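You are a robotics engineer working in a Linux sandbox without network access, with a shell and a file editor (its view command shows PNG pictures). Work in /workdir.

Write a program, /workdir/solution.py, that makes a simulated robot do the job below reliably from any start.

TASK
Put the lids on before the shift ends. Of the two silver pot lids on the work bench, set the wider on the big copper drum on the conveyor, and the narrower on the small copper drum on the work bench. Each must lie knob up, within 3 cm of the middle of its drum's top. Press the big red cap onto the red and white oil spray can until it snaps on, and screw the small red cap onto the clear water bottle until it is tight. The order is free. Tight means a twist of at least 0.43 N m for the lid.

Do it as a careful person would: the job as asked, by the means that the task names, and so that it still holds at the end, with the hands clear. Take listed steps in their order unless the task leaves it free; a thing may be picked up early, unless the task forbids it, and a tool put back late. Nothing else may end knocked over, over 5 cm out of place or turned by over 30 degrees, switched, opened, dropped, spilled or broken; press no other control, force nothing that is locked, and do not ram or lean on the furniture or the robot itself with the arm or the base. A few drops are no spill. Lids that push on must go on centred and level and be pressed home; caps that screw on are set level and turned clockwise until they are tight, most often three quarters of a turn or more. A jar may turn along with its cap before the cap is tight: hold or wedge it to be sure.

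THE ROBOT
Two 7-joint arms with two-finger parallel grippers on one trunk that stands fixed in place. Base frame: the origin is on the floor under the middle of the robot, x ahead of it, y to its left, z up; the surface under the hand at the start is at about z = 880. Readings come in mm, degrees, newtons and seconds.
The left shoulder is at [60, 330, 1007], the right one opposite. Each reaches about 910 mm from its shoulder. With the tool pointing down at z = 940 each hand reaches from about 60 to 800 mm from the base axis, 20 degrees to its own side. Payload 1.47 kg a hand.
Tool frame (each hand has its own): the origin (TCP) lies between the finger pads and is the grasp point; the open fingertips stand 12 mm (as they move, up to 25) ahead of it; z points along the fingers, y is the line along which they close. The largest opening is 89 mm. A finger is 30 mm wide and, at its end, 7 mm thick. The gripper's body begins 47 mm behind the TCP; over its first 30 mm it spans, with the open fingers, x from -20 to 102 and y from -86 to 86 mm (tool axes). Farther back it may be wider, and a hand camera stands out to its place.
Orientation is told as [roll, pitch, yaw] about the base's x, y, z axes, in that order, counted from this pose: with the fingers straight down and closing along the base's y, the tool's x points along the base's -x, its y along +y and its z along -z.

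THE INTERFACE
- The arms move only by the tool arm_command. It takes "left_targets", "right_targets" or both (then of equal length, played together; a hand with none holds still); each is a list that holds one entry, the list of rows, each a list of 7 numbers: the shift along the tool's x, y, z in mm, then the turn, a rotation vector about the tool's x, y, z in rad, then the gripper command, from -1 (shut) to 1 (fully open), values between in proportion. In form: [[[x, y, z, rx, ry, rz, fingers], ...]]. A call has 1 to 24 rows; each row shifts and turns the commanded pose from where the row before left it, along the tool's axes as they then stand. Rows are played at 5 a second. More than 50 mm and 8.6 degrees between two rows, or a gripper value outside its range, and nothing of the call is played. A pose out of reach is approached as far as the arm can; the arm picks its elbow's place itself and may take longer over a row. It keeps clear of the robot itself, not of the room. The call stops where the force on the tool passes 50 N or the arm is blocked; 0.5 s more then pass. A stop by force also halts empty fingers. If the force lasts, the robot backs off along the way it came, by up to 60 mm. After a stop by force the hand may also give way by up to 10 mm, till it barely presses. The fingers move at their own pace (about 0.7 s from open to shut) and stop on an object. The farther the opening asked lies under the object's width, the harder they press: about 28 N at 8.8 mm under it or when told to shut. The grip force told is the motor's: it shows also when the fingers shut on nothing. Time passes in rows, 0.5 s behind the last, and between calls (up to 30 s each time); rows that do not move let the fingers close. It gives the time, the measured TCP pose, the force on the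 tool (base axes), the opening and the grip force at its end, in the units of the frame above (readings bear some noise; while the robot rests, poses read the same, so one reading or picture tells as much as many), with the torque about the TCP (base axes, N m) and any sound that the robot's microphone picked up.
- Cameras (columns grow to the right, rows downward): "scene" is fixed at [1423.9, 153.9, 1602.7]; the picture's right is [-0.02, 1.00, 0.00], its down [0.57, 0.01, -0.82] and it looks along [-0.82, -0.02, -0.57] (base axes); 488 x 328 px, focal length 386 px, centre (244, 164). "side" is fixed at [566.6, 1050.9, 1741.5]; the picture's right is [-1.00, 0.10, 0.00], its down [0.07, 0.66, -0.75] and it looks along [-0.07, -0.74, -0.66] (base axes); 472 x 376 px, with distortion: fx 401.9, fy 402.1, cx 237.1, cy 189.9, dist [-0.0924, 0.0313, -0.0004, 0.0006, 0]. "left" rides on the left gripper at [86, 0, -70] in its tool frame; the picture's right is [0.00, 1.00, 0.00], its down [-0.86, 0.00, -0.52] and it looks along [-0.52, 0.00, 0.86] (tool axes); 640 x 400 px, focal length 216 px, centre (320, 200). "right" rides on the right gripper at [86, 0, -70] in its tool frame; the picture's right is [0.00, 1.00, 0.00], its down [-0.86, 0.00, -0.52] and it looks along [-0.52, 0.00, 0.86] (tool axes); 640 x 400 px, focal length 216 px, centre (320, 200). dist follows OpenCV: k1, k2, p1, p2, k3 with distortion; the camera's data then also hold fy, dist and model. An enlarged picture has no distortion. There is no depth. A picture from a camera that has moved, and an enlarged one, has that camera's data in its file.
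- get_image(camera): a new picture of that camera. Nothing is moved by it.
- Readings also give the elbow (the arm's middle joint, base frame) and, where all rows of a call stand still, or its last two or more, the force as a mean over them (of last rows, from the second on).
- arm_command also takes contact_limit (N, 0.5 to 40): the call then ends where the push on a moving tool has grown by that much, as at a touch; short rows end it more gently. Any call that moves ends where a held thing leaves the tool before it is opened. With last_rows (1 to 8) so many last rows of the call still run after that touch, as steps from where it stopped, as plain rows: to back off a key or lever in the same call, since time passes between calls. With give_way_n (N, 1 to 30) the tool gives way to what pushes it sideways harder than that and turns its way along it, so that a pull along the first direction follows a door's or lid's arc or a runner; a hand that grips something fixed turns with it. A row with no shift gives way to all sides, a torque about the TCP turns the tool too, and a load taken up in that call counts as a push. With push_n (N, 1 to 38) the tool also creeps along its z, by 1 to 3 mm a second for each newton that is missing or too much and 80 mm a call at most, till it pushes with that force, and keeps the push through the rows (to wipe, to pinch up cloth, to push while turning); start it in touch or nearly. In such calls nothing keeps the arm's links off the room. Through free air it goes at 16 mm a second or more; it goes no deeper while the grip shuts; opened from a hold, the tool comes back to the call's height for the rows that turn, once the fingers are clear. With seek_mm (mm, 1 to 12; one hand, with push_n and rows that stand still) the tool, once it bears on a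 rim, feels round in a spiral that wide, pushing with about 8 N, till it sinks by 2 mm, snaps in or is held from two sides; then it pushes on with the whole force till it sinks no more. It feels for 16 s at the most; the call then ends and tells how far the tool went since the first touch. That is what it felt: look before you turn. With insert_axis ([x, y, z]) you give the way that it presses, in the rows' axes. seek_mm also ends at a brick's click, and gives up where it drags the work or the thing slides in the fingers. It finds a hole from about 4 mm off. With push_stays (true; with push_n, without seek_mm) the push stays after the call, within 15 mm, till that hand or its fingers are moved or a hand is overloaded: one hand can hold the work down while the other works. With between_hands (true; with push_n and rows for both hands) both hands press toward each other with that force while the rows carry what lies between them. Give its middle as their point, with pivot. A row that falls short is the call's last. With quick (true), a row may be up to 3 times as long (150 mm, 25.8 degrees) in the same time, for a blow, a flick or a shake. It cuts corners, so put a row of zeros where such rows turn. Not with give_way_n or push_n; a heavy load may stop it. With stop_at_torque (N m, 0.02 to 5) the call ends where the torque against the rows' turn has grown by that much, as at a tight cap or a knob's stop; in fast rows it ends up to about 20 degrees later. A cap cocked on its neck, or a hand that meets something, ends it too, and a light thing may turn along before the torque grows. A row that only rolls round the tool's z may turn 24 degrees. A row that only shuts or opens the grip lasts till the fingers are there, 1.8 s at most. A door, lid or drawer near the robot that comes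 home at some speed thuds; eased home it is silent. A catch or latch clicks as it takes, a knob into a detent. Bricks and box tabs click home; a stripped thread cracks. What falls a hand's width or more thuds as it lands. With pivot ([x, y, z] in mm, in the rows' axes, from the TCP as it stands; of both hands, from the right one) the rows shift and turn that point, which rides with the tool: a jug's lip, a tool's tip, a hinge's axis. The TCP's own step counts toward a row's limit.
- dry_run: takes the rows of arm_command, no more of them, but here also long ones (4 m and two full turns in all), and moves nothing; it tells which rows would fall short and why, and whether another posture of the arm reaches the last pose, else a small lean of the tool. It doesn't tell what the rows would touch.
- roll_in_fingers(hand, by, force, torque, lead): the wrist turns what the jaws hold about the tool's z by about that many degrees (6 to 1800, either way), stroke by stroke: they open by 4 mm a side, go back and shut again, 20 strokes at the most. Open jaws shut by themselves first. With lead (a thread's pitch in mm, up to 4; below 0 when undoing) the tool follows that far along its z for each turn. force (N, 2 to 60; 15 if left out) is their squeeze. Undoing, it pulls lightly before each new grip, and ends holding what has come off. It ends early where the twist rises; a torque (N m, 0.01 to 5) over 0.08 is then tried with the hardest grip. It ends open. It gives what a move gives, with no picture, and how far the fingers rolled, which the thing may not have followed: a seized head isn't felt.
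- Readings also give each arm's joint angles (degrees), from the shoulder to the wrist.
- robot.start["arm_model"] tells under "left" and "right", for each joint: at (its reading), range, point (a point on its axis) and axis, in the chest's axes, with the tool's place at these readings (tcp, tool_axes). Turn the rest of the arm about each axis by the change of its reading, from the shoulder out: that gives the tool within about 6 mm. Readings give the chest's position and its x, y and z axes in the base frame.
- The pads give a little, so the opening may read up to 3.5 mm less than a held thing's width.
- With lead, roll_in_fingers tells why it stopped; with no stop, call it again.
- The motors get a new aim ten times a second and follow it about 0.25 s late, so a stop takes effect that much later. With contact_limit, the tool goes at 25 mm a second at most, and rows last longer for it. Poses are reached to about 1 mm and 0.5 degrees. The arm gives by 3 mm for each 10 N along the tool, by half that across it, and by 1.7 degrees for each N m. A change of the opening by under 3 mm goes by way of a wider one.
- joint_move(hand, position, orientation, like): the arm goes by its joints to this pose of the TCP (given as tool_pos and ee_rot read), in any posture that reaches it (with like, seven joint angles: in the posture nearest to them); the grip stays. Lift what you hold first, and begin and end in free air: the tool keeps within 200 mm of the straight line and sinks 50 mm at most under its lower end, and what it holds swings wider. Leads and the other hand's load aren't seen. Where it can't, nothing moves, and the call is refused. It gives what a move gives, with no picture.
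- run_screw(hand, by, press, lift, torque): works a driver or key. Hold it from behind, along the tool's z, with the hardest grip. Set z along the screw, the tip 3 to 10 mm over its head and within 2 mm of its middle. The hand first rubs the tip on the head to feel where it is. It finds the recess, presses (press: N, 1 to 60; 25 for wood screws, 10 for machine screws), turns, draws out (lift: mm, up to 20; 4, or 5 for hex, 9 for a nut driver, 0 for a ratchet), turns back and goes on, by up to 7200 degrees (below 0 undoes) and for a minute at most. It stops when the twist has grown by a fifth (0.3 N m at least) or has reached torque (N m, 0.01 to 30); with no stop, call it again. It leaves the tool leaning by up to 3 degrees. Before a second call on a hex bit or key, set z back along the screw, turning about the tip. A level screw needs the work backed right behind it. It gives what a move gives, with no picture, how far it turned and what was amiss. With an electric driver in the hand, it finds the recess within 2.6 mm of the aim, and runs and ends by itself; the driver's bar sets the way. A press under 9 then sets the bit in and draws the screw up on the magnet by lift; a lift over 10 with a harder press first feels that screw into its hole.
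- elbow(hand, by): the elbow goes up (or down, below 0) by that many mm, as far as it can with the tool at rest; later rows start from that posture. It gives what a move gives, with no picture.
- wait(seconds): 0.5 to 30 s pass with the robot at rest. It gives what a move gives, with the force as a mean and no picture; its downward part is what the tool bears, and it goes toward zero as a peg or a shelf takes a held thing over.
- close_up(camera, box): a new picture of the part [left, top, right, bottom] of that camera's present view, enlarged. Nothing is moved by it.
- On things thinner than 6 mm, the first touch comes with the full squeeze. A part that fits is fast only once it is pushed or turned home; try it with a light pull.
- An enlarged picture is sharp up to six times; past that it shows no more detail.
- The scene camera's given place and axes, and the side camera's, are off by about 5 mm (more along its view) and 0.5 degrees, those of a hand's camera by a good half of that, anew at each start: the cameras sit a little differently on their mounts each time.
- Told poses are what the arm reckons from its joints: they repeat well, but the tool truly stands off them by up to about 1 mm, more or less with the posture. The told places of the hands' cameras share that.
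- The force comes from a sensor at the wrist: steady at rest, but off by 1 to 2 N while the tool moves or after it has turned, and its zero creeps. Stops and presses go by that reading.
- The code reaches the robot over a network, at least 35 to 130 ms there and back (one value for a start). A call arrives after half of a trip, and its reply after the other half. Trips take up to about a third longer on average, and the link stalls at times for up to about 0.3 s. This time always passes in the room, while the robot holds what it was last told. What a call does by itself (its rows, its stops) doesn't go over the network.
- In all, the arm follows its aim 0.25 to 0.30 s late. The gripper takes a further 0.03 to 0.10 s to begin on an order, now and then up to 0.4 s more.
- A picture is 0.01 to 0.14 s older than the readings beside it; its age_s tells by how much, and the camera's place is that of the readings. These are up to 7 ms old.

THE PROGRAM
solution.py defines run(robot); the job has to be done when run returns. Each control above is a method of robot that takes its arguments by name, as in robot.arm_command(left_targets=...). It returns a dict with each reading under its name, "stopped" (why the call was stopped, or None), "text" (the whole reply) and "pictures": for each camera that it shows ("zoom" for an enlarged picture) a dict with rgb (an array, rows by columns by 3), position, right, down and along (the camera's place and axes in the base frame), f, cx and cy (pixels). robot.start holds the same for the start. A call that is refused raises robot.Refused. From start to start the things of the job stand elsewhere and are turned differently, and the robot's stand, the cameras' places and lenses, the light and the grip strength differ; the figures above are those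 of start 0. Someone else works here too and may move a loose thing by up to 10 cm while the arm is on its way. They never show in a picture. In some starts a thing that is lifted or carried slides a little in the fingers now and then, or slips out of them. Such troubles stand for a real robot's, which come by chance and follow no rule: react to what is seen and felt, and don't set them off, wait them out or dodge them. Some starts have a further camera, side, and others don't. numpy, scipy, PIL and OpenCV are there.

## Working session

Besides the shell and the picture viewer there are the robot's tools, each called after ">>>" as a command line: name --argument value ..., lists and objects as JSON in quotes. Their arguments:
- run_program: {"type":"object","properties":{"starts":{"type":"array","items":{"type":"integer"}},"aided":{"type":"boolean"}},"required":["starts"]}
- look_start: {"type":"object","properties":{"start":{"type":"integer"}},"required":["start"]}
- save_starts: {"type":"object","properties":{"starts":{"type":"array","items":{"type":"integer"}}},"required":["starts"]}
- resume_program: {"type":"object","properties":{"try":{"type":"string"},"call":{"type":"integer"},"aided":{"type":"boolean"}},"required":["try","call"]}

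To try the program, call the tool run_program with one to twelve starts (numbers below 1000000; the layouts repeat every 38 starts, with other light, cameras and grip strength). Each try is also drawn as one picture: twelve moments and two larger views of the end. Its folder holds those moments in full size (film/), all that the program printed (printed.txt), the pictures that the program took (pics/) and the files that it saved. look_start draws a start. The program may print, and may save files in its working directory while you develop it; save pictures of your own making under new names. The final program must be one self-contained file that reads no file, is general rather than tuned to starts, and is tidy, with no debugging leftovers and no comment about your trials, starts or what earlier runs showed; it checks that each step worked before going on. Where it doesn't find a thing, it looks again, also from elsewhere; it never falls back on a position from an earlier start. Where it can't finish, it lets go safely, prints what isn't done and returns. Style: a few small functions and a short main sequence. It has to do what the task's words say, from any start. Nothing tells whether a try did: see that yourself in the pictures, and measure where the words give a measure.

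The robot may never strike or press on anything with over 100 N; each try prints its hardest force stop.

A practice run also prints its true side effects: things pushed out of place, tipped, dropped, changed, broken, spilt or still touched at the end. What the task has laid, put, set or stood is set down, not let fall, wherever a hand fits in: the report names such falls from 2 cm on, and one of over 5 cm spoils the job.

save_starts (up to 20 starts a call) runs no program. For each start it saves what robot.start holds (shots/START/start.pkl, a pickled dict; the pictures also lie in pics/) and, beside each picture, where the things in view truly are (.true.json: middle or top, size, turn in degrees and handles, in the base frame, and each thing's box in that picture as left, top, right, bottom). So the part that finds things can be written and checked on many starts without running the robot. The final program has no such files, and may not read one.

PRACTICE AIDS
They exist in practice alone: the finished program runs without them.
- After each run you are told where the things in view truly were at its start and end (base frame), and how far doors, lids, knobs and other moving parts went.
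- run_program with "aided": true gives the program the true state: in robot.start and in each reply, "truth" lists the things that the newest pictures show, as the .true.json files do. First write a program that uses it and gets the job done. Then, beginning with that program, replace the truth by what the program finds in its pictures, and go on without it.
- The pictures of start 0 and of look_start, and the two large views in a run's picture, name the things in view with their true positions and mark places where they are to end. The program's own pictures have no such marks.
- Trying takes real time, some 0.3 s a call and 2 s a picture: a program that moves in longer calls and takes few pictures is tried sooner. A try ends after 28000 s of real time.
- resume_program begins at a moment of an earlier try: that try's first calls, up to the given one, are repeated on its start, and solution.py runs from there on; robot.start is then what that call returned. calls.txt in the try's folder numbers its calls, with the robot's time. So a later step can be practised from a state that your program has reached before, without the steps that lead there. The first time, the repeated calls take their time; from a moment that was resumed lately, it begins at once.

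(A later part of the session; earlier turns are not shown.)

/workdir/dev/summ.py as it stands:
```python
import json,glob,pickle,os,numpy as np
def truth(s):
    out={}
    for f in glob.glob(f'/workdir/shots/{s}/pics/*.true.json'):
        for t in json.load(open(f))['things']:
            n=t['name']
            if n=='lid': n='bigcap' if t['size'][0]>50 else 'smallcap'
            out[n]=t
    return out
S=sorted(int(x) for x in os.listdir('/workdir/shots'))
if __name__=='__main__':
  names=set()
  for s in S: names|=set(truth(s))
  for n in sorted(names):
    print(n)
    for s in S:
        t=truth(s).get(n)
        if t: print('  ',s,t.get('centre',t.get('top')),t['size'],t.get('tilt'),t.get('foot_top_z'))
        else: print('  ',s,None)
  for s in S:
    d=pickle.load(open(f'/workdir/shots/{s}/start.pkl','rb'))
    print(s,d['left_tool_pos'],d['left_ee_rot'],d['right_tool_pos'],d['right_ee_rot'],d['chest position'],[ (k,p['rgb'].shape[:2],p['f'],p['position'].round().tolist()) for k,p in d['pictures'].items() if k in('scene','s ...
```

```bash
cd /workdir/dev && cat src/3plan.py src/4cell.py
```

```text
# ---------------------------------------------------------------- planning

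Stage = namedtuple('Stage', 'moves load touched')
Plan = namedtuple('Plan', 'score arm route work sweep blockers')


def trace(arm, joints, paths, groups, load, score):
    """Predict how the arm runs along paths of poses.

    Returns for each path the postures on the way, its least gap to each group of solids, and
    its new score: less for effort and for carrying a load over things, and minus infinity
    where the arm can't follow.
    """
    solids, starts = np.vstack(groups), np.cumsum([0] + [len(g) for g in groups[:-1]])
    least = np.full((len(paths), len(groups)), 1e3)
    cost, slack, postures = -score, np.full(len(paths), 25.0), [joints]
    for a, b in zip(paths.swapaxes(0, 1), paths.swapaxes(0, 1)[1:]):
        length = np.linalg.norm((b - a) / [28, 28, 28, 9, 9], axis=1)
        count = int(length.max()) + 1
        for part in np.arange(1, count + 1) / count:
            live, joints, poses = np.isfinite(cost), joints.copy(), a + part * (b - a)
            joints[live], miss = arm.follow(joints[live], poses[live])
            body = arm.solids(joints[live], load)
            near = np.minimum.reduceat(gaps(body, solids).min(1), starts, axis=1)
            if load:
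                own = gaps(body[:, -len(load.body):], body[:, :UPPER_ARM]).min((1, 2))
                near[:, -1] = np.minimum(near[:, -1], own)
            least[live] = np.minimum(least[live], near)
            lowest = np.where(body[..., 5] > 25, body[..., 2] - body[..., 5], 2e3).min(1)
            cost[live] += np.where((miss > 1) | (lowest < BENCH + 15), np.inf, 0)
            if load:
                cost += 3 * (apart(poses[:, None], solids) < load.radius + solids[:, 4]).any(1)
            swing = np.abs(joints - postures[-1]).max(1)
            room = np.minimum(joints - arm.limits[0], arm.limits[1] - joints).min(1)
            slack = np.minimum(slack, room + 25 * (len(postures) < 3))
            cost += np.where((swing > 3 + 22 * length / count) | (slack < 8), np.inf, swing / 25)
            postures.append(joints)
        cost += length / 4
    return np.stack(postures, 1), least, -cost - (25 - slack) / 2


def routes(arm, goals):
    """A random way from the present pose toward each goal: up, and over by way of a pose between."""
    count = len(goals)
    start = np.tile(arm.pose(), (count, 1))
    first, last = start.copy(), goals.copy()
    spread = RANDOM.choice([0, 0.3, 1], (count, 1))
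    level = np.maximum(RANDOM.uniform(BENCH + 50, BENCH + 380, count), goals[:, 2] - 120)
    first[:, 2], last[:, 2] = np.maximum(first[:, 2], level), np.maximum(last[:, 2], level)
    for pose in first, last:
        inward = (arm.shoulder[:2] - pose[:, :2]) / arm.distance(pose)[:, None]
        rise = pose[:, 2] - (start if pose is first else goals)[:, 2]
        pose[:, :2] += inward * (rise * RANDOM.choice([0, 0.5, 1], count))[:, None]
    detour = RANDOM.normal(0, [70, 70, 50, 25, 0 if arm.load else 20], (count, 5))
    detour[:, 2] = np.abs(detour[:, 2])
    between = (first + last) / 2 + spread * detour
    between[:, 4] = np.minimum(between[:, 4], 95)
    return np.stack([start, first, between, last], 1)


def plan(arm, options, stages, movable, margin):
    """The best of several sequences of poses, with a route to its first pose; or None.

    The stages tell what the hand carries along a sequence, and what it may come up to.
    Movable things may be in the way, at a price; the plan names them as its blockers.
    """
    if not options:
        return None
    things, other = arm.cell.standing(), arm.cell.other(arm)
    fixed = other.solids(other.reading('joint angles'))[0, 1::2] + [0, 0, 0, 0, 0, 12]
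    groups = [thing.solids() for thing in things] + [np.vstack([POST, fixed])]
    joints = arm.reading('joint angles')
    at_start = np.array([gaps(arm.solids(joints, arm.load)[0], group).min() for group in groups])
    works = np.array(options)[np.arange(max(400, len(options))) % len(options)]
    paths = np.hstack([routes(arm, works[:, 0]), works])
    joints, done, sweeps = np.tile(joints, (len(paths), 1)), 0, []
    score, blocked = np.zeros(len(paths)), np.zeros((len(paths), len(groups)), bool)
    for moves, load, touched in [Stage(4, arm.load, ()), *stages]:
        postures, least, score = trace(arm, joints, paths[:, done:][:, :moves + 1], groups, load, score)
        least[(least > at_start - 1) & (done == 0) | [t in touched for t in things + [other]]] = 1e3
        blocked |= (least < margin + 5) & [t in movable for t in things + [other]]
        gap = np.where(blocked, 1e3, least).min(1)
        score += np.where(gap < margin, -np.inf, np.minimum(gap, 45))
        joints, done = postures[:, -1], done + moves
        sweeps.append((postures, load))
    score -= 150 * blocked.sum(1)
    best = score.argmax()
    if not np.isfinite(score[best]):
        return None
    sweep = np.vstack([body for postures, load in sweeps for body in arm.solids(postures[best], load)])
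    return Plan(score[best], arm, paths[best, 1:5], works[best], sweep,
                [thing for thing, hit in zip(things, blocked[best]) if hit])


def best_plan(arms, pitches, options, stages=(), movable=(), margins=(12, 3)):
    """The best plan for options(arm, pitch), with the earliest pitch that needs nothing moved."""
    for margin in margins:
        plans = []
        for pitch in pitches:
            plans += filter(None, [plan(arm, options(arm, pitch), stages, movable, margin)
                                   for arm in arms])
            if not all(way.blockers for way in plans):
                break
        if plans:
            return max(plans, key=lambda way: way.score)
    raise Trouble('there is no clear way for the hand')


# ---------------------------------------------------------------- the work cell

class Cell:
    """The robot, and what is known of the things around it."""

    def __init__(self, robot):
        self.robot, self.now = robot, dict(robot.start)
        self.cameras = list(robot.start['pictures'])
        self.arms = [Arm(self, 'left'), Arm(self, 'right')]
        self.drums = [copper_drum('big drum', 120, 144), copper_drum('small drum', 100, 120)]
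        self.lids = [pot_lid('wide lid', 87.5, (30, 22, 38)), pot_lid('narrow lid', 70, (90, 65, 40))]
        self.bottle, self.can = water_bottle(), spray_can()
        self.caps = {self.can: red_cap('big cap', [(32.4, 0), (31.8, 42), (30.8, 44.3)], 34),
                     self.bottle: red_cap('small cap', [(17, 0), (17, 19.2), (16, 21.1)], 26)}
        self.things = [*self.drums, *self.lids, self.bottle, self.can, *self.caps.values()]
        self.lookouts = cycle([(470, 230, 0), (360, 120, -70), (480, 420, 45), (330, 300, 0)])
        self.bench = []
        self.homes = {}

    def call(self, name, **arguments):
        try:
            reply = getattr(self.robot, name)(**arguments)
        except self.robot.Refused as refusal:
            raise Trouble(f'{name} was refused: {refusal}') from refusal
        self.now.update(reply)
        self.can.closed |= 'snap' in reply['text'].partition('heard:')[2]
        return reply

    def other(self, arm):
        return self.arms[arm is self.arms[0]]

    def loose(self):
        """The things that are neither in a hand nor on a vessel."""
        taken = [arm.load for arm in self.arms] + [vessel.cap for vessel in self.caps]
        return [thing for thing in self.things if thing not in taken]

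    def standing(self):
        return [thing for thing in self.loose() if thing.foot is not None]
```

```bash
cd /workdir/dev && cat src/6steps.py src/7main.py
```

```text
# ---------------------------------------------------------------- handling

ANY_WAY = 12, 3, -10, -40  # margins for moves that must be made, if need be close by things


def grasps(arm, point, pitch):
    """The poses of a pitch in which the hand could take hold at a point."""
    turns = range(-135, 136, 15) if pitch > 60 else range(-100, 101, 10)
    return [shifted(np.r_[point, arm.bearing(point) + turn, pitch], back=6 * (pitch < 50))
            for turn in turns]


def go(arm, pose):
    arm.travel(best_plan([arm], [pose[4]], lambda *_: [[pose]], margins=ANY_WAY).route)


def retire(arm):
    """Let go, and take the arm to its ready pose."""
    if arm.opening < WIDE_OPEN:
        arm.open()
    arm.back_out()
    if np.abs(arm.pose() - arm.ready).max() > 10:
        go(arm, arm.ready)
        arm.cell.call('joint_move', hand=arm.side, position=arm.reading('tool_pos').tolist(),
                      orientation=arm.reading('ee_rot').tolist(), like=[0, -13, -13, 76, -3, 117, 81])


def approach(cell, arms, thing, pitches, options, later=()):
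    """Clear the way and bring a hand to the first pose of one of options(arm, pitch).

    Returns the arm and the poses, shifted to where the thing is seen from there.
    """
    stages = [Stage(2, cell.arms[0].load or cell.arms[1].load, [thing]), *later]
    idle = all(arm.opening == WIDE_OPEN for arm in cell.arms)
    movable = [vessel for vessel in cell.caps if idle and vessel is not thing]
    for _ in range(7):
        way = best_plan(arms, pitches, options, stages, movable)
        if way.blockers:
            spots = free_spots(cell, way.blockers[0], way.sweep)
            movable.remove(way.blockers[0])
            if spots:
                retire(way.arm)
                relocate(cell, way.blockers[0], spots)
            continue
        arms, before = [way.arm], {t: t.foot for t in cell.standing()}
        way.arm.travel(way.route)
        survey(cell)
        if thing.grip and thing.foot is before[thing]:
            measure(way.arm, thing)
        if all(apart(t.foot, foot) < 14 for t, foot in before.items()):
            return way.arm, list(way.work + np.r_[thing.foot - before[thing], 0, 0])
    raise Trouble(f'the hand does not get to the {thing.name}')


def take(cell, thing, onward, onto=None):
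    """Take hold of a thing so that the hand can go on through one of onward(arm, grasp)."""
    def options(arm, pitch):
        return [way_in(grasp) + poses for grasp in grasps(arm, thing.point(thing.grip.height), pitch)
                for poses in onward(arm, grasp)]

    later = [Stage(1, thing, [thing]), Stage(3, thing, [thing, onto]), Stage(2, None, [thing])]
    arm, poses = approach(cell, cell.arms, thing, thing.grip.pitches, options, later)
    arm.reach_in(poses[:3])
    arm.squeeze(thing)
    arm.load = thing
    return arm, poses[3:]


def set_down(arm, pose):
    """Lower the load from over the pose till it stands, let go of it and look where it is."""
    thing = arm.load
    arm.way_out = [arm.pose()]
    if not any(abs(arm.touch_down(pose)) < slack for slack in (6, 22)):
        raise Trouble(f'the {thing.name} finds no footing')
    arm.open()
    thing.foot = pose[:3] - thing.grip.height * UP
    arm.way_out = way_in(pose)[:2]
    arm.back_out()
    measure(arm, thing)


def free_spots(cell, thing, sweep=(), suits=None):
    """Spots among the things on the bench where a thing stands clear of them and of the sweep."""
    places = [(other, other.foot) for other in cell.standing()] + list(cell.homes.items())
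    solids = np.vstack([*sweep, *[other.solids(at) for other, at in places if other is not thing]])
    solids = solids[solids[:, 2] < BENCH + thing.height + 130]
    spots = RANDOM.dirichlet([0.3] * len(cell.bench), 500) @ cell.bench * [1, 1, 0] + BENCH * UP
    room = np.minimum([gaps(thing.solids(spot), solids).min() for spot in spots], 70)
    order = np.argsort(apart(spots, thing.foot) / 12 - room)
    chosen = []
    for spot in spots[order][room[order] > 25]:
        if all(apart(spot, other) > 35 for other in chosen) and (not suits or suits(spot)):
            chosen.append(spot)
    return chosen[:8]


def relocate(cell, thing, spots):
    """Carry a thing low over the bench to one of the spots, without turning it."""
    def onward(arm, grasp):
        ends = [grasp + np.r_[spot - thing.foot, 0, 0] for spot in spots]
        return [[shifted(pose, rise) for pose in (grasp, (grasp + end) / 2 + detour, end)]
                + way_in(end)[::-1] for end in ends for rise in (22, 85)
                for detour in RANDOM.normal(0, [70, 70, 0, 0, 0], (8 // len(ends), 5))]

    arm, poses = take(cell, thing, onward)
    cell.homes.setdefault(thing, thing.foot)
    arm.way_out = []
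    arm.travel(poses[:3], 20)
    set_down(arm, poses[3])
    retire(arm)


def put_down(arm):
    """Set the load down on a free spot of the bench."""
    def options(arm, pitch):
        return [[shifted(pose, 45), pose] for spot in spots
                for pose in grasps(arm, spot + arm.load.grip.height * UP, pitch)]

    arm.back_out()
    spots = free_spots(arm.cell, arm.load)
    way = best_plan([arm], [arm.pose()[4]], options, [Stage(1, arm.load, ())], margins=ANY_WAY)
    arm.travel(way.route)
    set_down(arm, way.work[-1])


# ---------------------------------------------------------------- the caps

def set_cap(cell, vessel):
    """Take a vessel's cap and lower it onto its seat; return the arm, which still holds it."""
    cap = cell.caps[vessel]

    def options(arm, pitch):
        return [[shifted(pose, 60, 60), shifted(pose, 50), pose]
                for pose in grasps(arm, vessel.point(vessel.seat + cap.grip.height), pitch)]

    def onward(arm, grasp):
        over = min((poses[1] for poses in options(arm, grasp[4])), key=lambda p: abs(p[3] - grasp[3]))
        between = np.r_[(grasp[:2] + 2 * over[:2]) / 3, over[2:]]
        return [[shifted(grasp, 70), between, over]]

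    arm, _ = take(cell, cap, onward, vessel)
    misread = in_hand(arm)[0][2] - cap.foot[2]
    arm.back_out()
    _, poses = approach(cell, [arm], vessel, [round(arm.pose()[4])], options)
    arm.way_out = poses[:2]
    feel_for_seat(arm, vessel, vessel.point(vessel.seat + misread), poses[2][3:])
    return arm


def feel_for_seat(arm, vessel, seat, angles):
    """Lower a cap toward its seat, and correct the aim after each touch until it slips on."""
    threaded = vessel is arm.cell.bottle
    shift, lift = seat - in_hand(arm)[0], 0
    for attempt in range(15):
        pose, hover = np.r_[arm.pose()[:3] + shift, angles], shifted(arm.pose(), lift)
        arm.travel([hover])
        arm.move(np.r_[pose[:2], hover[2], angles], 12)
        arm.touch_down(pose)
        seen, slope = in_hand(arm)
        shift, lift = seat - seen, 5
        if shift[2] > 7:
            break
        if shift[2] > -7 and (threaded or apart(seat, seen) < 3):
            return
        if threaded:
            on_mouth = seen + slope * (vessel.point(vessel.height) - seen)[2]
            neck, _ = close_fit(arm, vessel, vessel.foot, 12, rise=0)
            shift[:2] = RANDOM.normal(neck - on_mouth, attempt / 14)[:2]
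    raise Trouble(f'the {arm.load.name} does not slip onto the {vessel.name}')


def leave_cap(arm, vessel):
    """Let go of a cap that sits on its vessel, and look whether it has stayed there."""
    arm.open()
    vessel.cap = arm.cell.caps[vessel]
    vessel.cap.foot = None
    arm.back_out()
    measure(arm, vessel)


def press_cap(arm, force):
    arm.move(shifted(arm.pose(), -40), 2, contact_limit=force)
    arm.move(shifted(arm.pose(), 1))


def close_can(cell):
    """Press the big cap on; where it sits on the can but has not snapped, with the fingertips."""
    def options(arm, pitch):
        return [way_in(pose) for pose in grasps(arm, can.point(can.height + 40), pitch)]

    can = cell.can
    if can.cap:
        arm, poses = approach(cell, cell.arms, can, (90, 72), options)
        arm.open(20)
        arm.reach_in(poses)
        press_cap(arm, 35)
    else:
        arm = set_cap(cell, can)
        press_cap(arm, 18)
        leave_cap(arm, can)
    if not can.closed:
        raise Trouble('the big cap has not snapped on')


def holders(cell, spot, spare=0):
    """The arms that can hold the bottle at a spot while the other one reaches its cap."""
    return [arm for arm in cell.arms
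            if arm.distance(spot) < 905 - 3 * spare and cell.other(arm).distance(spot) < 555 - spare]


def hold_bottle(cell):
    """Hold the bottle from the side, where both arms reach it; return the arm that is free."""
    def options(arm, pitch):
        return [way_in(pose) for pose in grasps(arm, bottle.point(bottle.grip.height), pitch)]

    bottle = cell.bottle
    arm, poses = approach(cell, holders(cell, bottle.foot), bottle, bottle.grip.pitches, options)
    arm.reach_in(poses)
    arm.squeeze(bottle)
    return cell.other(arm)


def screw_cap(arm, bottle):
    """Turn the cap till it is tight.  Seen from opposite sides, the camera's errors cancel."""
    def options(arm, pitch):
        poses = grasps(arm, bottle.point(bottle.seat + bottle.cap.grip.height - 2), pitch)
        return [[shifted(pose, 50) + [0, 0, 0, turn, 0], shifted(pose, 50), pose]
                for pose in poses[4:-4] for turn in (-180, 180)]

    _, poses = approach(arm.cell, [arm], bottle, [90], options)
    first = bottle.foot
    arm.move(poses[1])
    measure(arm, bottle)
    arm.reach_in([np.r_[(first + bottle.foot)[:2] / 2, pose[2:]] for pose in poses[1:]])
    arm.squeeze(bottle.cap)
    for _ in range(2):
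        reply = arm.cell.call('roll_in_fingers', hand=arm.side, by=720, lead=3, torque=0.6)
        if reply['stopped']:
            break
    if 'torque asked' not in (reply['stopped'] or ''):
        raise Trouble(f"the small cap has not become tight ({reply['stopped']})")
    bottle.closed, bottle.grip = True, Grip(bottle.cap.grip.width, 244, (90, 65, 40))


def close_bottle(cell):
    bottle = cell.bottle
    if not holders(cell, bottle.point(0), 2):
        relocate(cell, bottle, free_spots(cell, bottle, suits=partial(holders, cell, spare=30)))
    if not bottle.cap:
        arm = set_cap(cell, bottle)
        leave_cap(arm, bottle)
        retire(arm)
    screw_cap(hold_bottle(cell), bottle)


# ---------------------------------------------------------------- the pot lids

def lies_on(lid, drum):
    return drum.closed and np.linalg.norm(lid.foot - drum.point(drum.height)) < 22


def lay_lid(cell, lid, drum):
    def options(arm, pitch):
        top = drum.point(drum.height + lid.grip.height)
        short = np.clip(arm.distance(top) - 885, 0, 15)
        return [way_in(shifted(pose, back=short))[1:] for pose in grasps(arm, top, pitch)
                if arm.distance(top) < 750 or abs(pose[3] - arm.bearing(top)) < 1]

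    def onward(arm, grasp):
        ends = min(options(arm, grasp[4]), key=lambda poses: abs(poses[0][3] - grasp[3]))
        return [[shifted(grasp, max(ends[0][2] - grasp[2], 0), 40), *ends]]

    drum.closed = False
    arm, poses = take(cell, lid, onward, drum)
    arm.back_out()
    _, poses = approach(cell, [arm], drum, [poses[0][4]], options)
    set_down(arm, poses[-1])
    drum.closed = True
    measure(arm, drum)
    if not lies_on(lid, drum):
        raise Trouble(f'the {lid.name} lies off the middle of the {drum.name}')


def misplaced(cell):
    """The things that were moved aside and are not back yet."""
    return [thing for thing, home in cell.homes.items()
            if thing.foot is None or apart(thing.foot, home) > 30]


def put_back(cell):
    thing = misplaced(cell)[-1]
    relocate(cell, thing, [cell.homes[thing]])
    if thing not in misplaced(cell):
        del cell.homes[thing]


# ---------------------------------------------------------------- the job

TRIES = 6


def pending(cell):
    """The steps that are still to be done, by name."""
    steps = {}
    if not cell.can.closed:
        steps['press the big cap onto the spray can'] = close_can
    if not cell.bottle.closed:
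        steps['screw the small cap onto the bottle'] = close_bottle
    for lid, drum in zip(cell.lids, cell.drums):
        if not lies_on(lid, drum):
            steps[f'lay the {lid.name} on the {drum.name}'] = partial(lay_lid, lid=lid, drum=drum)
    if misplaced(cell):
        steps['put back what was moved aside'] = put_back
    return steps


def clear_hands(cell):
    """Set down what a hand still holds, and take both out of the way, the upper one first."""
    for arm in sorted(cell.arms, key=lambda arm: -arm.pose()[2]):
        if arm.load:
            put_down(arm)
        retire(arm)


def run(robot):
    cell, tries, troubles, unsure = Cell(robot), Counter(), 0, True
    while troubles < 5 * TRIES:
        try:
            clear_hands(cell)
            if unsure or survey(cell):
                look_around(cell)
            name = min(pending(cell), key=lambda name: tries[name] // 2, default=None)
            if not name or tries[name] == TRIES:
                break
            tries[name] += 1
            pending(cell)[name](cell)
            unsure = False
        except Trouble as trouble:
            print(f'Looking again, as {trouble}.')
            troubles, unsure = troubles + 1, True
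    for name in pending(cell):
        print(f'Not done: {name}.')
```

```bash
cd /workdir/dev && cat src/5a_view.py src/5b_find.py; cat log.py ed.py lg.sh
```

```text
# ---------------------------------------------------------------- pictures

class View:
    """A new picture from a camera, or of a box in its view."""

    def __init__(self, cell, camera, box=None):
        if box is None:
            self.picture = cell.call('get_image', camera=camera)['pictures'][camera]
        else:
            self.picture = cell.call('close_up', camera=camera, box=box)['pictures']['zoom']
        picture = self.picture
        self.size = np.array(picture['rgb'].shape[1::-1])
        self.eye = np.float32(picture['position'])
        self.axes = np.float32([picture['right'], picture['down'], picture['along']])
        self.focal = np.float32([picture['f'], picture.get('fy', picture['f'])])
        self.centre = np.float32([picture['cx'] - 0.5, picture['cy'] - 0.5])
        self.colours = colour_maps(picture['rgb'])
        self.depth = self.depth_of(np.vstack(
            [arm.solids(arm.reading('joint angles'), arm.load, arm.reading('finger_gap'))[0]
             for arm in cell.arms])) + 1e4 * (box is not None)

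    def pixels(self, points):
        local = (np.float32(points) - self.eye) @ self.axes.T
        flat = local[..., :2] / np.maximum(local[..., 2:], 0.01)
        if 'dist' in self.picture:
            k1, k2 = map(float, self.picture['dist'][:2])
            square = np.minimum((flat ** 2).sum(-1, keepdims=True), 2)
            flat *= 1 + k1 * square + k2 * square ** 2
        return flat * self.focal + self.centre

    def depth_of(self, solids):
        """How far each pixel sees before it meets one of the solids."""
        coarse = np.dstack(np.meshgrid(*[np.arange(1.5, n, 4) for n in self.size]))
        rays = np.insert((coarse - self.centre) / self.focal, 2, 1, axis=2) @ self.axes
        toward = solids[:, :3] - self.eye
        grazing = (toward ** 2).sum(1) - (np.hypot(solids[:, 3], solids[:, 4]) + solids[:, 5]) ** 2
        along = rays / np.linalg.norm(rays, axis=2, keepdims=True) @ toward[grazing > 0].T
        depth = np.where(along > np.sqrt(grazing[grazing > 0]), along, 1e4).min(2)
        return cv2.resize(np.float32(depth), tuple(self.size), interpolation=cv2.INTER_NEAREST)

    def read(self, colour, points):
        """The colour map at points, and whether each of them is in sight."""
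        pixels = self.pixels(points)
        in_sight = sample(self.depth, pixels) > np.linalg.norm(points - self.eye, axis=-1)
        return sample(self.colours[colour], pixels), in_sight


def sample(image, pixels):
    return cv2.remap(image, pixels, None, cv2.INTER_LINEAR)


def colour_maps(rgb):
    """How much each pixel has of each colour, whatever the exposure and the colour cast."""
    rgb = cv2.GaussianBlur(np.float32(rgb), None, 0.8)
    some = rgb[::8, ::8].reshape(-1, 3) + 5
    cast = np.clip(np.median(some / some.mean(1, keepdims=True), axis=0), 0.9, 1.1)
    r, g, b = cv2.split(rgb / cast)
    return {'red': np.maximum(r - g - 2 * np.maximum(g - b, 0), 0) / (r + 40),
            'copper': np.clip((r - g) / (r + 15), 0.05, 0.25),
            'teal': cv2.dilate(np.maximum((np.minimum(g, b) - r) / (g + 30), 0.1), None),
            'white': np.log(np.minimum(r, np.minimum(g, b)) + 15),
            'any': rgb / 255}


def outline(eye, feet, angles, profile):
    """Points on the outline of a round body as the eye sees it, for each place of its foot.

    The profile lists (radius, height); the angles count from the side that faces the eye.
    """
    angles, profile = np.radians(np.float32(angles)), np.float32(profile)
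    profile = np.broadcast_to(profile, (len(angles), *profile.shape[-2:]))
    toward = np.float32(eye - feet)[:, None]
    nearer = np.linalg.norm(toward[..., :2], axis=2) * np.cos(angles)
    spread = np.arctan2(profile[..., 0] - nearer[..., None], toward[..., 2:] - profile[..., 1])
    radius, height = profile[np.arange(len(angles)), spread.argmax(2)].transpose(2, 0, 1)
    turn = angles + np.arctan2(toward[..., 1], toward[..., 0])
    return feet[:, None] + np.dstack([radius * np.cos(turn), radius * np.sin(turn), height])


def likeness(thing, views, feet):
    """How well the views show the thing's marks, from 0 to 1, for each place of its foot."""
    scores = []
    for mark in thing.marks:
        total, seen = 0, 0.6
        for view in views:
            inner, here = view.read(mark.colour, outline(view.eye, feet, mark.angles, mark.inner))
            outer, there = view.read(mark.colour, outline(view.eye, feet, mark.angles, mark.outer))
            total += (here * there * np.clip((inner - outer) / mark.contrast, -0.5, 1)).mean(1)
            seen += (here * there).mean(1)
        scores.append(np.maximum(total / seen, 0))
    return np.prod(scores, axis=0) ** (1 / len(scores))


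def sharpness(edges, view, feet, width):
    """How clearly a view shows the edges, from 0 to 1, for each place of the foot."""
    scores = []
    for edge in edges:
        (inner, here), (outer, there) = [
            view.read(edge.colour, outline(view.eye, feet, around(edge.arc, 72),
                                           np.add(edge.profile, [step, 0])))
            for step in (-width, width)]
        contrast = np.linalg.norm(np.atleast_3d(inner - outer), axis=2)
        scores.append((here * there * contrast / (contrast + 0.15)).mean(1))
    return np.mean(scores, axis=0)


def lattice(centre, reach, step):
    """Points round a centre, step apart, as far as reach along each axis."""
    axes = [np.arange(-(r // step), r // step + 1) * step for r in reach]
    return np.float32(np.stack(np.meshgrid(*axes), -1).reshape(-1, 3) + centre)


def fit(edges, view, foot, reach):
    """The place within reach of foot where the edges match a view best, and how well."""
    pixel = np.linalg.norm(foot + edges[0].profile[-1][1] * UP - view.eye) / view.focal[0]
    reach, step = np.array(reach, float), max(reach) / 9
    while step > 0.04:
        feet = lattice(foot, reach, step)
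        scores = sharpness(edges, view, feet, max(0.7 * step, 1.3 * pixel))
        foot, reach, step = feet[scores.argmax()], 1.7 * step * (reach > 0), step / 3
    return np.float64(foot), scores.max()


# ---------------------------------------------------------------- finding things

WORK_AREA = [580, 100, 0], [450, 800, 0]
SEEN = 0.33


def locate(cell, thing, views, feet):
    """The one of these places at which the views show a thing best, and how well they do."""
    feet, free = feet * [1, 1, 0] + BENCH * UP, True
    for other in cell.standing():
        if other in cell.drums and thing not in cell.drums:
            feet[apart(feet, other.foot) < other.radius, 2] += other.height
        elif cell.things.index(other) < cell.things.index(thing):
            free &= apart(feet, other.foot) > 0.8 * (other.radius + thing.radius)
    scores = likeness(thing, views, np.float32(feet)) * free
    best = scores.argmax()
    weights = (apart(feet, feet[best]) < 25) * np.maximum(scores - 0.7 * scores[best], 1e-9)
    return np.r_[np.average(feet[:, :2], 0, weights), feet[best, 2]], scores[best]


def aligned_view(cell, camera):
    """A view in which a fixed camera's place is corrected by where it sees the known things."""
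    view = View(cell, camera)
    if camera not in ('left', 'right'):
        shifts = lattice([0, 0, 0], [36, 36, 0], 4)
        match = sum(likeness(t, [view], shifts + np.float32(t.foot)) for t in cell.standing())
        view.eye -= shifts[np.argmax(match - np.linalg.norm(shifts, axis=1) / 500)]
    return view


def survey(cell, more_views=()):
    """Follow the things that have moved, with more views anywhere; return those not seen."""
    views, unseen = [*more_views, *[aligned_view(cell, camera) for camera in cell.cameras]], []
    for thing in cell.loose() if more_views else cell.standing():
        stayed = 0
        if thing.foot is not None:
            _, stayed = locate(cell, thing, views, lattice(thing.foot, [10, 10, 0], 5))
        area = WORK_AREA if more_views else (thing.foot, [130, 130, 0])
        foot, moved = locate(cell, thing, views, lattice(*area, 10))
        if moved > max(SEEN, 1.5 * stayed):
            thing.foot = foot
        elif stayed < SEEN / 2:
            unseen.append(thing)
    return unseen


def look_around(cell):
    """Survey the work area from one lookout after another, till all things are seen."""
    for x, y, heading in islice(cell.lookouts, 3):
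        views = []
        for arm in cell.arms:
            go(arm, np.array([x, y * arm.sign, arm.ready[2], heading * arm.sign, 90]))
            views.append(View(cell, arm.side))
            retire(arm)
            views.append(View(cell, arm.side))
        unseen = survey(cell, views[::2])
        for vessel, cap in cell.caps.items():
            if vessel not in unseen and not vessel.closed:
                seats = lattice(vessel.point(vessel.seat), [15, 15, 0], 5)
                vessel.cap = cap if likeness(cap, views, seats).max() > 0.45 else None
        if all(thing.foot is not None and thing not in unseen for thing in cell.loose()):
            break
    cell.bench = cell.bench or [t.foot for t in cell.standing() if t is not cell.drums[0]]


def close_fit(arm, thing, foot, reach, rise=14):
    """Where near foot the hand's camera sees a thing stand, and where that camera is."""
    view, score = View(arm.cell, arm.side), 0
    corners = lattice(foot, [reach, reach, 0], reach)
    pixels = view.pixels(np.hstack([outline(view.eye, corners, around(180, 12), edge.profile)
                                    for edge in thing.edges]))
    box = np.clip([pixels.min((0, 1)), pixels.max((0, 1))], 0, view.size).astype(int)
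    if (box[1] - box[0]).min() > 20:
        view = View(arm.cell, arm.side, box.ravel().tolist())
        foot, score = fit(thing.edges, view, foot, [reach, reach, rise])
    if score < (0.3 if arm.load else 0.35):
        raise Trouble(f'the {thing.name} is not where it should be')
    return foot, view.eye


def measure(arm, thing):
    """Take the place of a standing thing from a close look at it."""
    top, rise = (thing.cap, thing.seat - 1) if thing.cap else (thing, 0)
    foot, eye = close_fit(arm, top, thing.point(rise), 26)
    sight = foot + top.edges[0].profile[-1][1] * UP - eye
    thing.foot = foot - rise * UP + sight * (thing.foot[2] + rise - foot[2]) / sight[2]


def in_hand(arm):
    """Where the foot of the held cap is seen, and the slope of the line of sight to its rim."""
    arm.cell.call('wait', seconds=0.5)
    cap = arm.load
    foot, eye = close_fit(arm, cap, arm.pose()[:3] - cap.grip.height * UP, 18)
    sight = outline(eye, foot[None], [0], cap.edges[0].profile)[0, 0] - eye
    return foot, sight / sight[2]




# ---- logging and recording (development only)
import pickle,time as _time,traceback as _tb
_print=print; _lf=open('log.txt','w')
def print(*a,**k):
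    _print(*a,file=_lf,flush=True)
    if str(a[0]).startswith('Not'): _print(*a)
np.set_printoptions(precision=1,suppress=True,linewidth=220)
_N={'metal lid':'wide lid','small pot lid':'narrow lid','drum small top':'small drum','second copper drum top':'big drum','penetrating oil can':'spray can','rinse water bottle':'bottle'}
_T={}; _tilt={}; _n=[0]
def _absorb(r):
    for t in r.get('truth') or []:
        n=_N.get(t['name']) or (t['name']=='lid' and ('big cap' if max(t['size'])>55 else 'small cap'))
        if n in _T and np.linalg.norm(_T[n][:2]-t.get('centre',t.get('top'))[:2])>15 and abs(_T[n][2]-880)<2 and t.get('foot_top_z',[880])[0]<882: print('  TRULY shifted',n,_T[n],t.get('centre',t.get('top')),'tilt',t.get('tilt'))
        if n: _T[n]=np.r_[t.get('centre',t.get('top'))[:2],880 if 'drum' in n else t['foot_top_z'][0]]; _tilt[n]=t.get('tilt',0)
_call=Cell.call; _rec=[]
def _logged(self,name,**a):
    _n[0]+=1; r=_call(self,name,**a)
    if not _T: _absorb(self.robot.start)
    if name in('get_image','close_up'):
        _absorb(r)
        p=dict(r['pictures']['zoom' if name=='close_up' else a['camera']]); p['rgb']=cv2.imencode('.png',p['rgb'])[1]
        _rec.append(dict(cam=a['camera'],zoom=name=='close_up',pic=p,tag=getattr(self,'tag',''),truth=r.get('truth'),T=dict(_T),
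            now={k:v for k,v in self.now.items() if k not in('pictures','truth','text')},
            arms={m.side:(m.opening,m.load and m.load.name) for m in self.arms},feet={t.name:t.foot for t in self.loose()}))
    elif name!='wait':
        h=a.get('hand') or ('left' if 'left_targets' in a else 'right'); arm=self.arms[h=='right']
        extra=[l for l in r['text'].split('\n') if not l.startswith(('left_','right_','chest','time_s','stopped')) and 'joints allow' not in l and l!=r['stopped']]
        print(f"  #{_n[0]} [{r['time_s']:.0f}] {name[:3]} {h[0]} {arm.pose()} F{np.round(r.get(h+'_mean force',r[h+'_contact_force']),1)} Mz{r[h+'_ft_torque'][2]} gap {r[h+'_finger_gap']} q{np.round(r[h+'_joint angles']).astype(int)}",a.get('contact_limit',''),(r['stopped'] or '').replace('the force on the tool changed by as much','TOUCH')[:90],extra or '')
    return r
Cell.call=_logged
def _wrap(name,after=None,tag=None):
    f=globals()[name]
    def g(*a,**k):
        cell=a[0] if isinstance(a[0],Cell) else getattr(a[0],'cell',None)
        if tag: cell.tag=tag(*a)
        if not after: print('==',name,*[getattr(x,'name',getattr(x,'side','')) for x in (*a,*k.values())])
        else: old={t:t.foot for t in cell.things}
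        r=f(*a,**k)
        if after: after(r,old,*a)
        return r
    globals()[name]=g
def _errs(cell): return ' '.join(f"{t.name}:{'None' if t.foot is None else round(np.linalg.norm(t.foot-_T[t.name])) if t.name in _T else t.foot.round()}"+(f' TILT{_tilt[t.name]}' if (_tilt.get(t.name) or 0)>3 else '') for t in cell.loose())
_wrap('plan',lambda w,o,arm,options,stages,movable,margin,*a:print('  plan',arm.side,[t.name for g in stages[:1] for t in g.touched],'pitch',options[0][0][4],'margin',margin,w and (round(w.score),[b.name for b in w.blockers])))
_wrap('survey',lambda r,o,cell,*a:print('  survey @%d'%len(_rec),_errs(cell),*[f'UNSEEN {t.name}' for t in r],*[f'MOVED {t.name} {t.foot-o[t]}' for t in cell.standing() if t.foot is not o[t] and o[t] is not None]),lambda *a:'survey')
_wrap('look_around',lambda r,o,cell,*a:print('  around @%d'%len(_rec),_errs(cell)),lambda *a:'around')
_wrap('measure',lambda r,o,arm,t:print('  measure',t.name,t.foot,'err',t.foot-_T.get(t.name,t.foot)),lambda arm,t:'measure '+(t.cap or t).name)
_wrap('in_hand',lambda r,o,arm:print('  in hand',(r[0]-arm.pose()[:3])@arm.frame()[:3,:3]),lambda arm:'held '+arm.load.name)
_cf,_ft,_who=close_fit,fit,[0,0]
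def close_fit(arm,thing,*a,**k): _who[:]=arm,thing.name; arm.cell.tag='neck bottle' if k else arm.cell.tag; return _cf(arm,thing,*a,**k)
def fit(edges,view,foot,reach):
    r=_ft(edges,view,foot,reach); arm,n=_who; _rec[-1]['fit']=(foot,reach[0],r[0],r[1])
    print('  fit @%d'%(len(_rec)-1),arm.side,arm.cell.tag,'score %.2f'%r[1],'raw err',(r[0]-_T.get(n,r[0]))@arm.frame()[:3,:3],'tilt',_tilt.get(n)); return r
for _f in 'close_can close_bottle lay_lid put_back relocate put_down hold_bottle screw_cap'.split(): _wrap(_f)
_run=run
def run(robot):
    t=_time.time()
    if NOSIDE and int(robot.start['pictures']['scene']['position'][0]*10)%2: robot.start['pictures'].pop('side',None); print('  no side')
    try: _run(robot)
    finally:
        s=dict(robot.start); pickle.dump((s,_rec),open('rec.pkl','wb')); print('real',round(_time.time()-t))
NOSIDE=True
def sub(p,*pairs):
    s=open(p).read()
    for a,b in pairs:
        assert a in s,(p,a); s=s.replace(a,b)
    open(p,'w').write(s)
def cut(p,a,b,new):
    s=open(p).read(); i=s.index(a); j=s.index(b,i) if b else len(s); open(p,'w').write(s[:i]+new+s[j:])
#!/bin/bash
# lg.sh run pattern before after
grep -v -e '  plan ' /workdir/runs/$1/log.txt | sed -e 's/  */ /g' -e 's/q\[[^]]*\]//' -e 's/ as was asked; the commanded pose now lies on the row//' -e 's/stopped in row//' -e 's/ (.* hand)//' | cut -c1-200 | grep -E -B${3:-0} -A${4:-0} -e "$2"
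```

```bash
cd /workdir/dev && cat mock.py st.py; ls /workdir /workdir/runs 2>/dev/null | head -80
```

```text
# kinematic mock: mock.py layouts faults seeds [v]
import sys,os; os.environ['OMP_NUM_THREADS']='1'
import lib
from lib import *
from summ import S
from multiprocessing import Pool
import traceback,io,contextlib
class Mock:
    Refused=KeyError
    def __init__(s,n,faults,seed):
        c,s.T=shot(n); s.start=c.robot.start; s.c=c; s.rng=np.random.default_rng(seed*100+n); s.t=0; s.held={}; s.on={}; s.notes=[]; s.mingap=(99,''); s.pics=0
        s.by={t.name:t for t in c.things}; s.home=dict(s.T); s.shift=s.T['big cap']-[330,80,880]
        s.moves=sorted(s.rng.uniform(30,300,faults.count('m'))); s.drops=faults.count('d'); s.snapped=False; s.tight=False
    def sync(s,a,q):
        T=a.links(q[None])[0,6]@a.tool; n=s.c.now; n[a.side+'_joint angles']=q; n[a.side+'_tool_pos']=T[:3,3]
        n[a.side+'_ee_rot']=Rotation.from_matrix(T[:3,:3]*[-1,1,-1]).as_euler('xyz',degrees=True)
        if a.side in s.held: nm,off=s.held[a.side]; s.T[nm]=T[:3,3]+off
    def reply(s,stopped=None,text=''): return dict({k:v for k,v in s.c.now.items() if k.startswith(('left_','right_'))},stopped=stopped,text=text,time_s=s.t)
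    def free(s,nm,p,m=10):
        q=p-s.shift; t=s.by[nm]
        return 185+.5*t.radius<q[0]<672-t.radius and -290+t.radius<q[1]<620 and all(gaps(t.solids(p),s.by[o].solids(f)).min()>m for o,f in s.T.items() if o!=nm and o not in s.on) and all(gaps(t.solids(p),a.solids(a.reading('joint angles'))[0]).min()>m for a in s.c.arms)
    def floor(s,nm):
        p=s.T[nm]; v={'big cap':'spray can','small cap':'bottle'}.get(nm)
        if v and apart(p,s.T[v])<30: return s.T[v][2]+s.by[v].seat+15*(apart(p,s.T[v])>(1.1 if v=='bottle' else 4))
        return max([880]+[880+d.height for d in s.c.drums if apart(p,s.T[d.name])<d.radius])
    def arm_command(s,left_targets=None,right_targets=None,contact_limit=None):
        a=s.c.arms[left_targets is None]; rows=np.array((left_targets or right_targets)[0]); s.t+=.6; text=''; n=s.c.now
        assert len(rows)<=24 and np.linalg.norm(rows[:,:3],axis=1).max()<50 and np.linalg.norm(rows[:,3:6],axis=1).max()<.15
        F=a.frame(); want=(rows[0,6]+1)*44.5; tcp=F[:3,3]
        if want<1 and a.side not in s.held and n[a.side+'_finger_gap']>1:
            n[a.side+'_finger_gap']=0
            for nm,p in s.T.items():
                if nm not in s.on and apart(p,tcp)<15 and 0<tcp[2]-p[2]<s.by[nm].height+10 and 'drum' not in nm:
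                    n[a.side+'_finger_gap']=34 if nm=='bottle' and tcp[2]>1100 else s.by[nm].grip.width-1; s.held[a.side]=(nm,p-tcp)
        elif want>1:
            n[a.side+'_finger_gap']=want
            if a.side in s.held:
                nm=s.held.pop(a.side)[0]; z=s.floor(nm)
                if s.T[nm][2]-z>10: s.notes.append(f'FELL {nm}')
                s.T[nm]=np.r_[s.T[nm][:2],z]
                if 'cap' in nm and z>1005 and z!=1024: s.on[nm]=1
        for r in rows:
            s.t+=.2; D=np.eye(4); D[:3,3]=r[:3]; D[:3,:3]=Rotation.from_rotvec(r[3:6]).as_matrix(); F=F@D
            pose=np.r_[F[:3,3],np.degrees(np.arctan2(F[0,1],-F[1,1])),np.degrees(np.arctan2(-F[2,2],F[2,0]))]
            q=a.reading('joint angles')[None]
            for _ in range(2): q,miss=a.follow(q,pose[None])
            if miss>2 or (q<a.limits[0]).any() or (q>a.limits[1]).any(): s.notes.append(f'REACH {a.side} {pose.round()}'); return s.reply()
            s.sync(a,q[0]); nm=s.held.get(a.side,[None])[0]
            body=a.solids(q,None,n[a.side+'_finger_gap'])[0]
            if nm: body=np.vstack([body,s.by[nm].solids(s.T[nm])])
            for o,p in s.T.items():
                if o in s.on or o==nm or apart(p,pose)<(100 if pose[4]<50 else 65): continue
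                g=gaps(body,s.by[o].solids(p)).min(); s.mingap=min(s.mingap,(round(float(g)),f'{a.side} {o} t{s.t:.0f}'))
            if nm and contact_limit and s.T[nm][2]<s.floor(nm)+.5 and (F[:3,:3]@r[:3])[2]<0:
                if nm=='big cap' and contact_limit>10: text='heard: snap'; s.snapped=True
                return s.reply('touch',text)
            if nm and s.drops and s.T[nm][2]>890 and s.rng.random()<.01:
                for k in range(1,99):
                    p=np.r_[s.T[nm][:2]+s.rng.normal(0,3*k,2),880]
                    if s.free(nm,p,0) or s.T[nm][2]<910: break
                s.T[nm]=p; s.held.pop(a.side); n[a.side+'_finger_gap']=0; s.drops-=1; s.notes.append(f'drop {nm}'); return s.reply('left the tool')
            if s.moves and s.t>s.moves[0]:
                o=s.rng.choice([t.name for t in s.c.things[2:]]); an=s.rng.uniform(0,7); p=s.T[o]+s.rng.uniform(40,100)*np.array([np.cos(an),np.sin(an),0])
                if o not in s.on and p[2]<885 and s.free(o,p,20) and all(np.linalg.norm(b.pose()[:3]-s.T[o])>280 for b in s.c.arms): s.home[o]=s.home[o]+p-s.T[o]; s.T[o]=p; s.moves.pop(0); s.notes.append(f'move {o} t{s.t:.0f}')
        return s.reply()
    def wait(s,seconds): s.t+=seconds; return s.reply()
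    def joint_move(s,hand,position,orientation,like):
        a=s.c.arms[hand=='right']; q=np.array([like],float)
        for _ in range(3): q,_=a.follow(q,a.pose()[None])
        s.sync(a,q[0]); s.t+=1.5; return s.reply()
    def roll_in_fingers(s,hand,**k): s.t+=25; s.tight=len(s.held)==2; s.held.pop(hand); s.c.now[hand+'_finger_gap']=51; return s.reply('the twist at the wrist rose to the torque asked for','fingers rolled: 270')
class V:
    def __init__(s,cell,camera,box=None): s.m=cell.robot; s.m.pics+=1; s.eye=np.zeros(3)
def likeness(thing,views,feet):
    m=views[0].m; v={'big cap':'spray can','small cap':'bottle'}.get(thing.name)
    p=m.T[v]+m.by[v].seat*UP if thing.name in m.on else m.T[thing.name]
    return .8*np.exp(-(np.linalg.norm(feet-p-m.rng.normal(0,3.5,3)*[1,1,0],axis=1)/18)**2)
def close_fit(arm,t,foot,reach,rise=14):
    m=arm.cell.robot; m.pics+=2; v={'big cap':'spray can','small cap':'bottle'}.get(t.name)
    p=m.T[v]+(m.by[v].seat-1)*UP if t.name in m.on else m.T[t.name]
    if np.abs(p-foot).max()>reach+4: raise Trouble('not where '+t.name)
    return p+m.rng.normal(0,.6,3)*(arm.load is not t),arm.pose()[:3]+100*UP
lib.View,lib.likeness,lib.close_fit=V,likeness,close_fit
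_rel,_plan=lib.relocate,lib.plan
def relocate(cell,thing,*a,**k): cell.robot.notes.append('>'+thing.name[-3:]); print('== relocate',thing.name); return _rel(cell,thing,*a,**k)
def plan(arm,options,stages,movable,margin,*a,**k):
    w=_plan(arm,options,stages,movable,margin,*a,**k); print(f'  t{arm.cell.robot.t:.0f} plan',arm.side,[t.name for g in stages[:1] for t in g.touched],'pitch',options[0][0][4],'margin',margin,w and (round(w.score),[b.name for b in w.blockers],w.work[min(2,len(w.work)-1)].round(),w.work[-1].round())); return w
lib.relocate,lib.plan=relocate,plan
def one(a):
    n,faults,seed=a; m=Mock(n,faults,seed); lib.RANDOM=np.random.default_rng(seed); t=time.time(); out=io.StringIO()
    with contextlib.redirect_stdout(out):
        try: lib.run(m)
        except Exception: print('CRASH',traceback.format_exc()[-600:])
    L=out.getvalue().splitlines(); e=[round(float(np.linalg.norm(m.T[l.name]-m.T[d.name]-d.height*UP))) for l,d in zip(m.c.lids,m.c.drums)]+[round(float(apart(m.T[v],m.home[v]))) for v in('bottle','spray can')]
    ok=m.snapped and m.tight and max(e[:2])<30
    return f"{n}/{seed} {'ok ' if ok else 'BAD'} {m.t:.0f}s cpu{time.time()-t:.0f} p{m.pics} {e} {m.mingap if m.mingap[0]<10 else ''} {' '.join(m.notes[:12])} "+('\n'+'\n'.join(L) if len(sys.argv)>4 else str(dict(Counter(l.replace('Looking again, as ','') for l in L if not l.startswith((' ','==')) or 'CRASH' in out.getvalue() and 'plan' not in l)) or ''))
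if __name__=='__main__':
    N=[s for s in S if s<38] if sys.argv[1]=='all' else map(int,sys.argv[1].split(','))
    with Pool(2) as p:
        for r in p.imap(one,[(n,sys.argv[2],int(k)) for n in N for k in sys.argv[3].split(',')]):
            if 'BAD' in r or not r.rstrip().endswith(']') or len(sys.argv)>4: print(r,flush=True)
import sys,glob,re,numpy as np,collections
sc=collections.defaultdict(list)
for d in sorted(sum([glob.glob(f'/workdir/runs/{p}*/') for p in sys.argv[1].split(',')],[])):
    L=open(d+'log.txt').read().splitlines(); o=[]; n=0; t=0
    for l in L:
        if l.startswith('  plan'): continue
        if m:=re.match(r'  #(\d+) ',l): t=m[1]
        if 'no side' in l: o.append('noside')
        if 'neck bottle' in l and 'fit' in l: n+=1
        if 'hold_bottle' in l: o.append(f'miss{n}')
        if m:=re.search(r'fit @(\d+) \w+ (.*) score ([\d.]+)',l): sc[m[2]].append((float(m[3]),d.split('/')[-2][9:]+'@'+m[1]))
        if m:=re.search(r'rolled: ([\d]+)',l): o.append('roll'+m[1])
        if m:=re.search(r"\['(.*)'\]",l):
            if 'rolled' not in l and m[1]!='heard: snap': o.append(f'#{t} '+m[1][:90])
        if 'MOVED' in l: o.append(f'#{t} '+re.sub(' +',' ',l[l.index('MOVED'):]))
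        if 'TRULY' in l and not (o and o[-1][0]=='>'): o.append(f'#{t} '+re.sub(' +',' ',l[7:]))
        if 'None' in l and 'survey' in l: o.append(f'#{t} None')
        if '== relocate' in l: o.append('>'+l.split()[2][:3])
        if 'Looking' in l: o.append(f'#{t} !'+l[22:60])
    print(d.split('/')[-2],f"looks{sum('around' in l for l in L)}",'; '.join(o))
if len(sys.argv)>2:
  for k,v in sc.items(): print(k,len(v),'med',np.median([a for a,_ in v]),sorted(v)[:3])
/workdir:
__pycache__
dev
pics
runs
shots
solution.py
start0

/workdir/runs:
003_start0
004_start0
005_start0
006_start0
007_start0
008_start0
009_start2
010_start2
011_start2
012_start0
012_start12
012_start7
013_start7
014_start38
014_start39
014_start40
014_start41
014_start42
014_start44
014_start45
014_start46
014_start47
014_start48
014_start49
014_start50
015_start51
015_start52
015_start53
015_start54
015_start55
015_start56
015_start57
015_start58
015_start59
015_start60
015_start61
015_start62
016_start76
016_start77
016_start78
016_start79
017_start80
017_start82
017_start83
017_start85
017_start86
017_start87
017_start88
017_start89
018_start100
018_start84
018_start90
018_start91
018_start92
018_start93
018_start94
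018_start95
018_start96
018_start97
018_start98
018_start99
```

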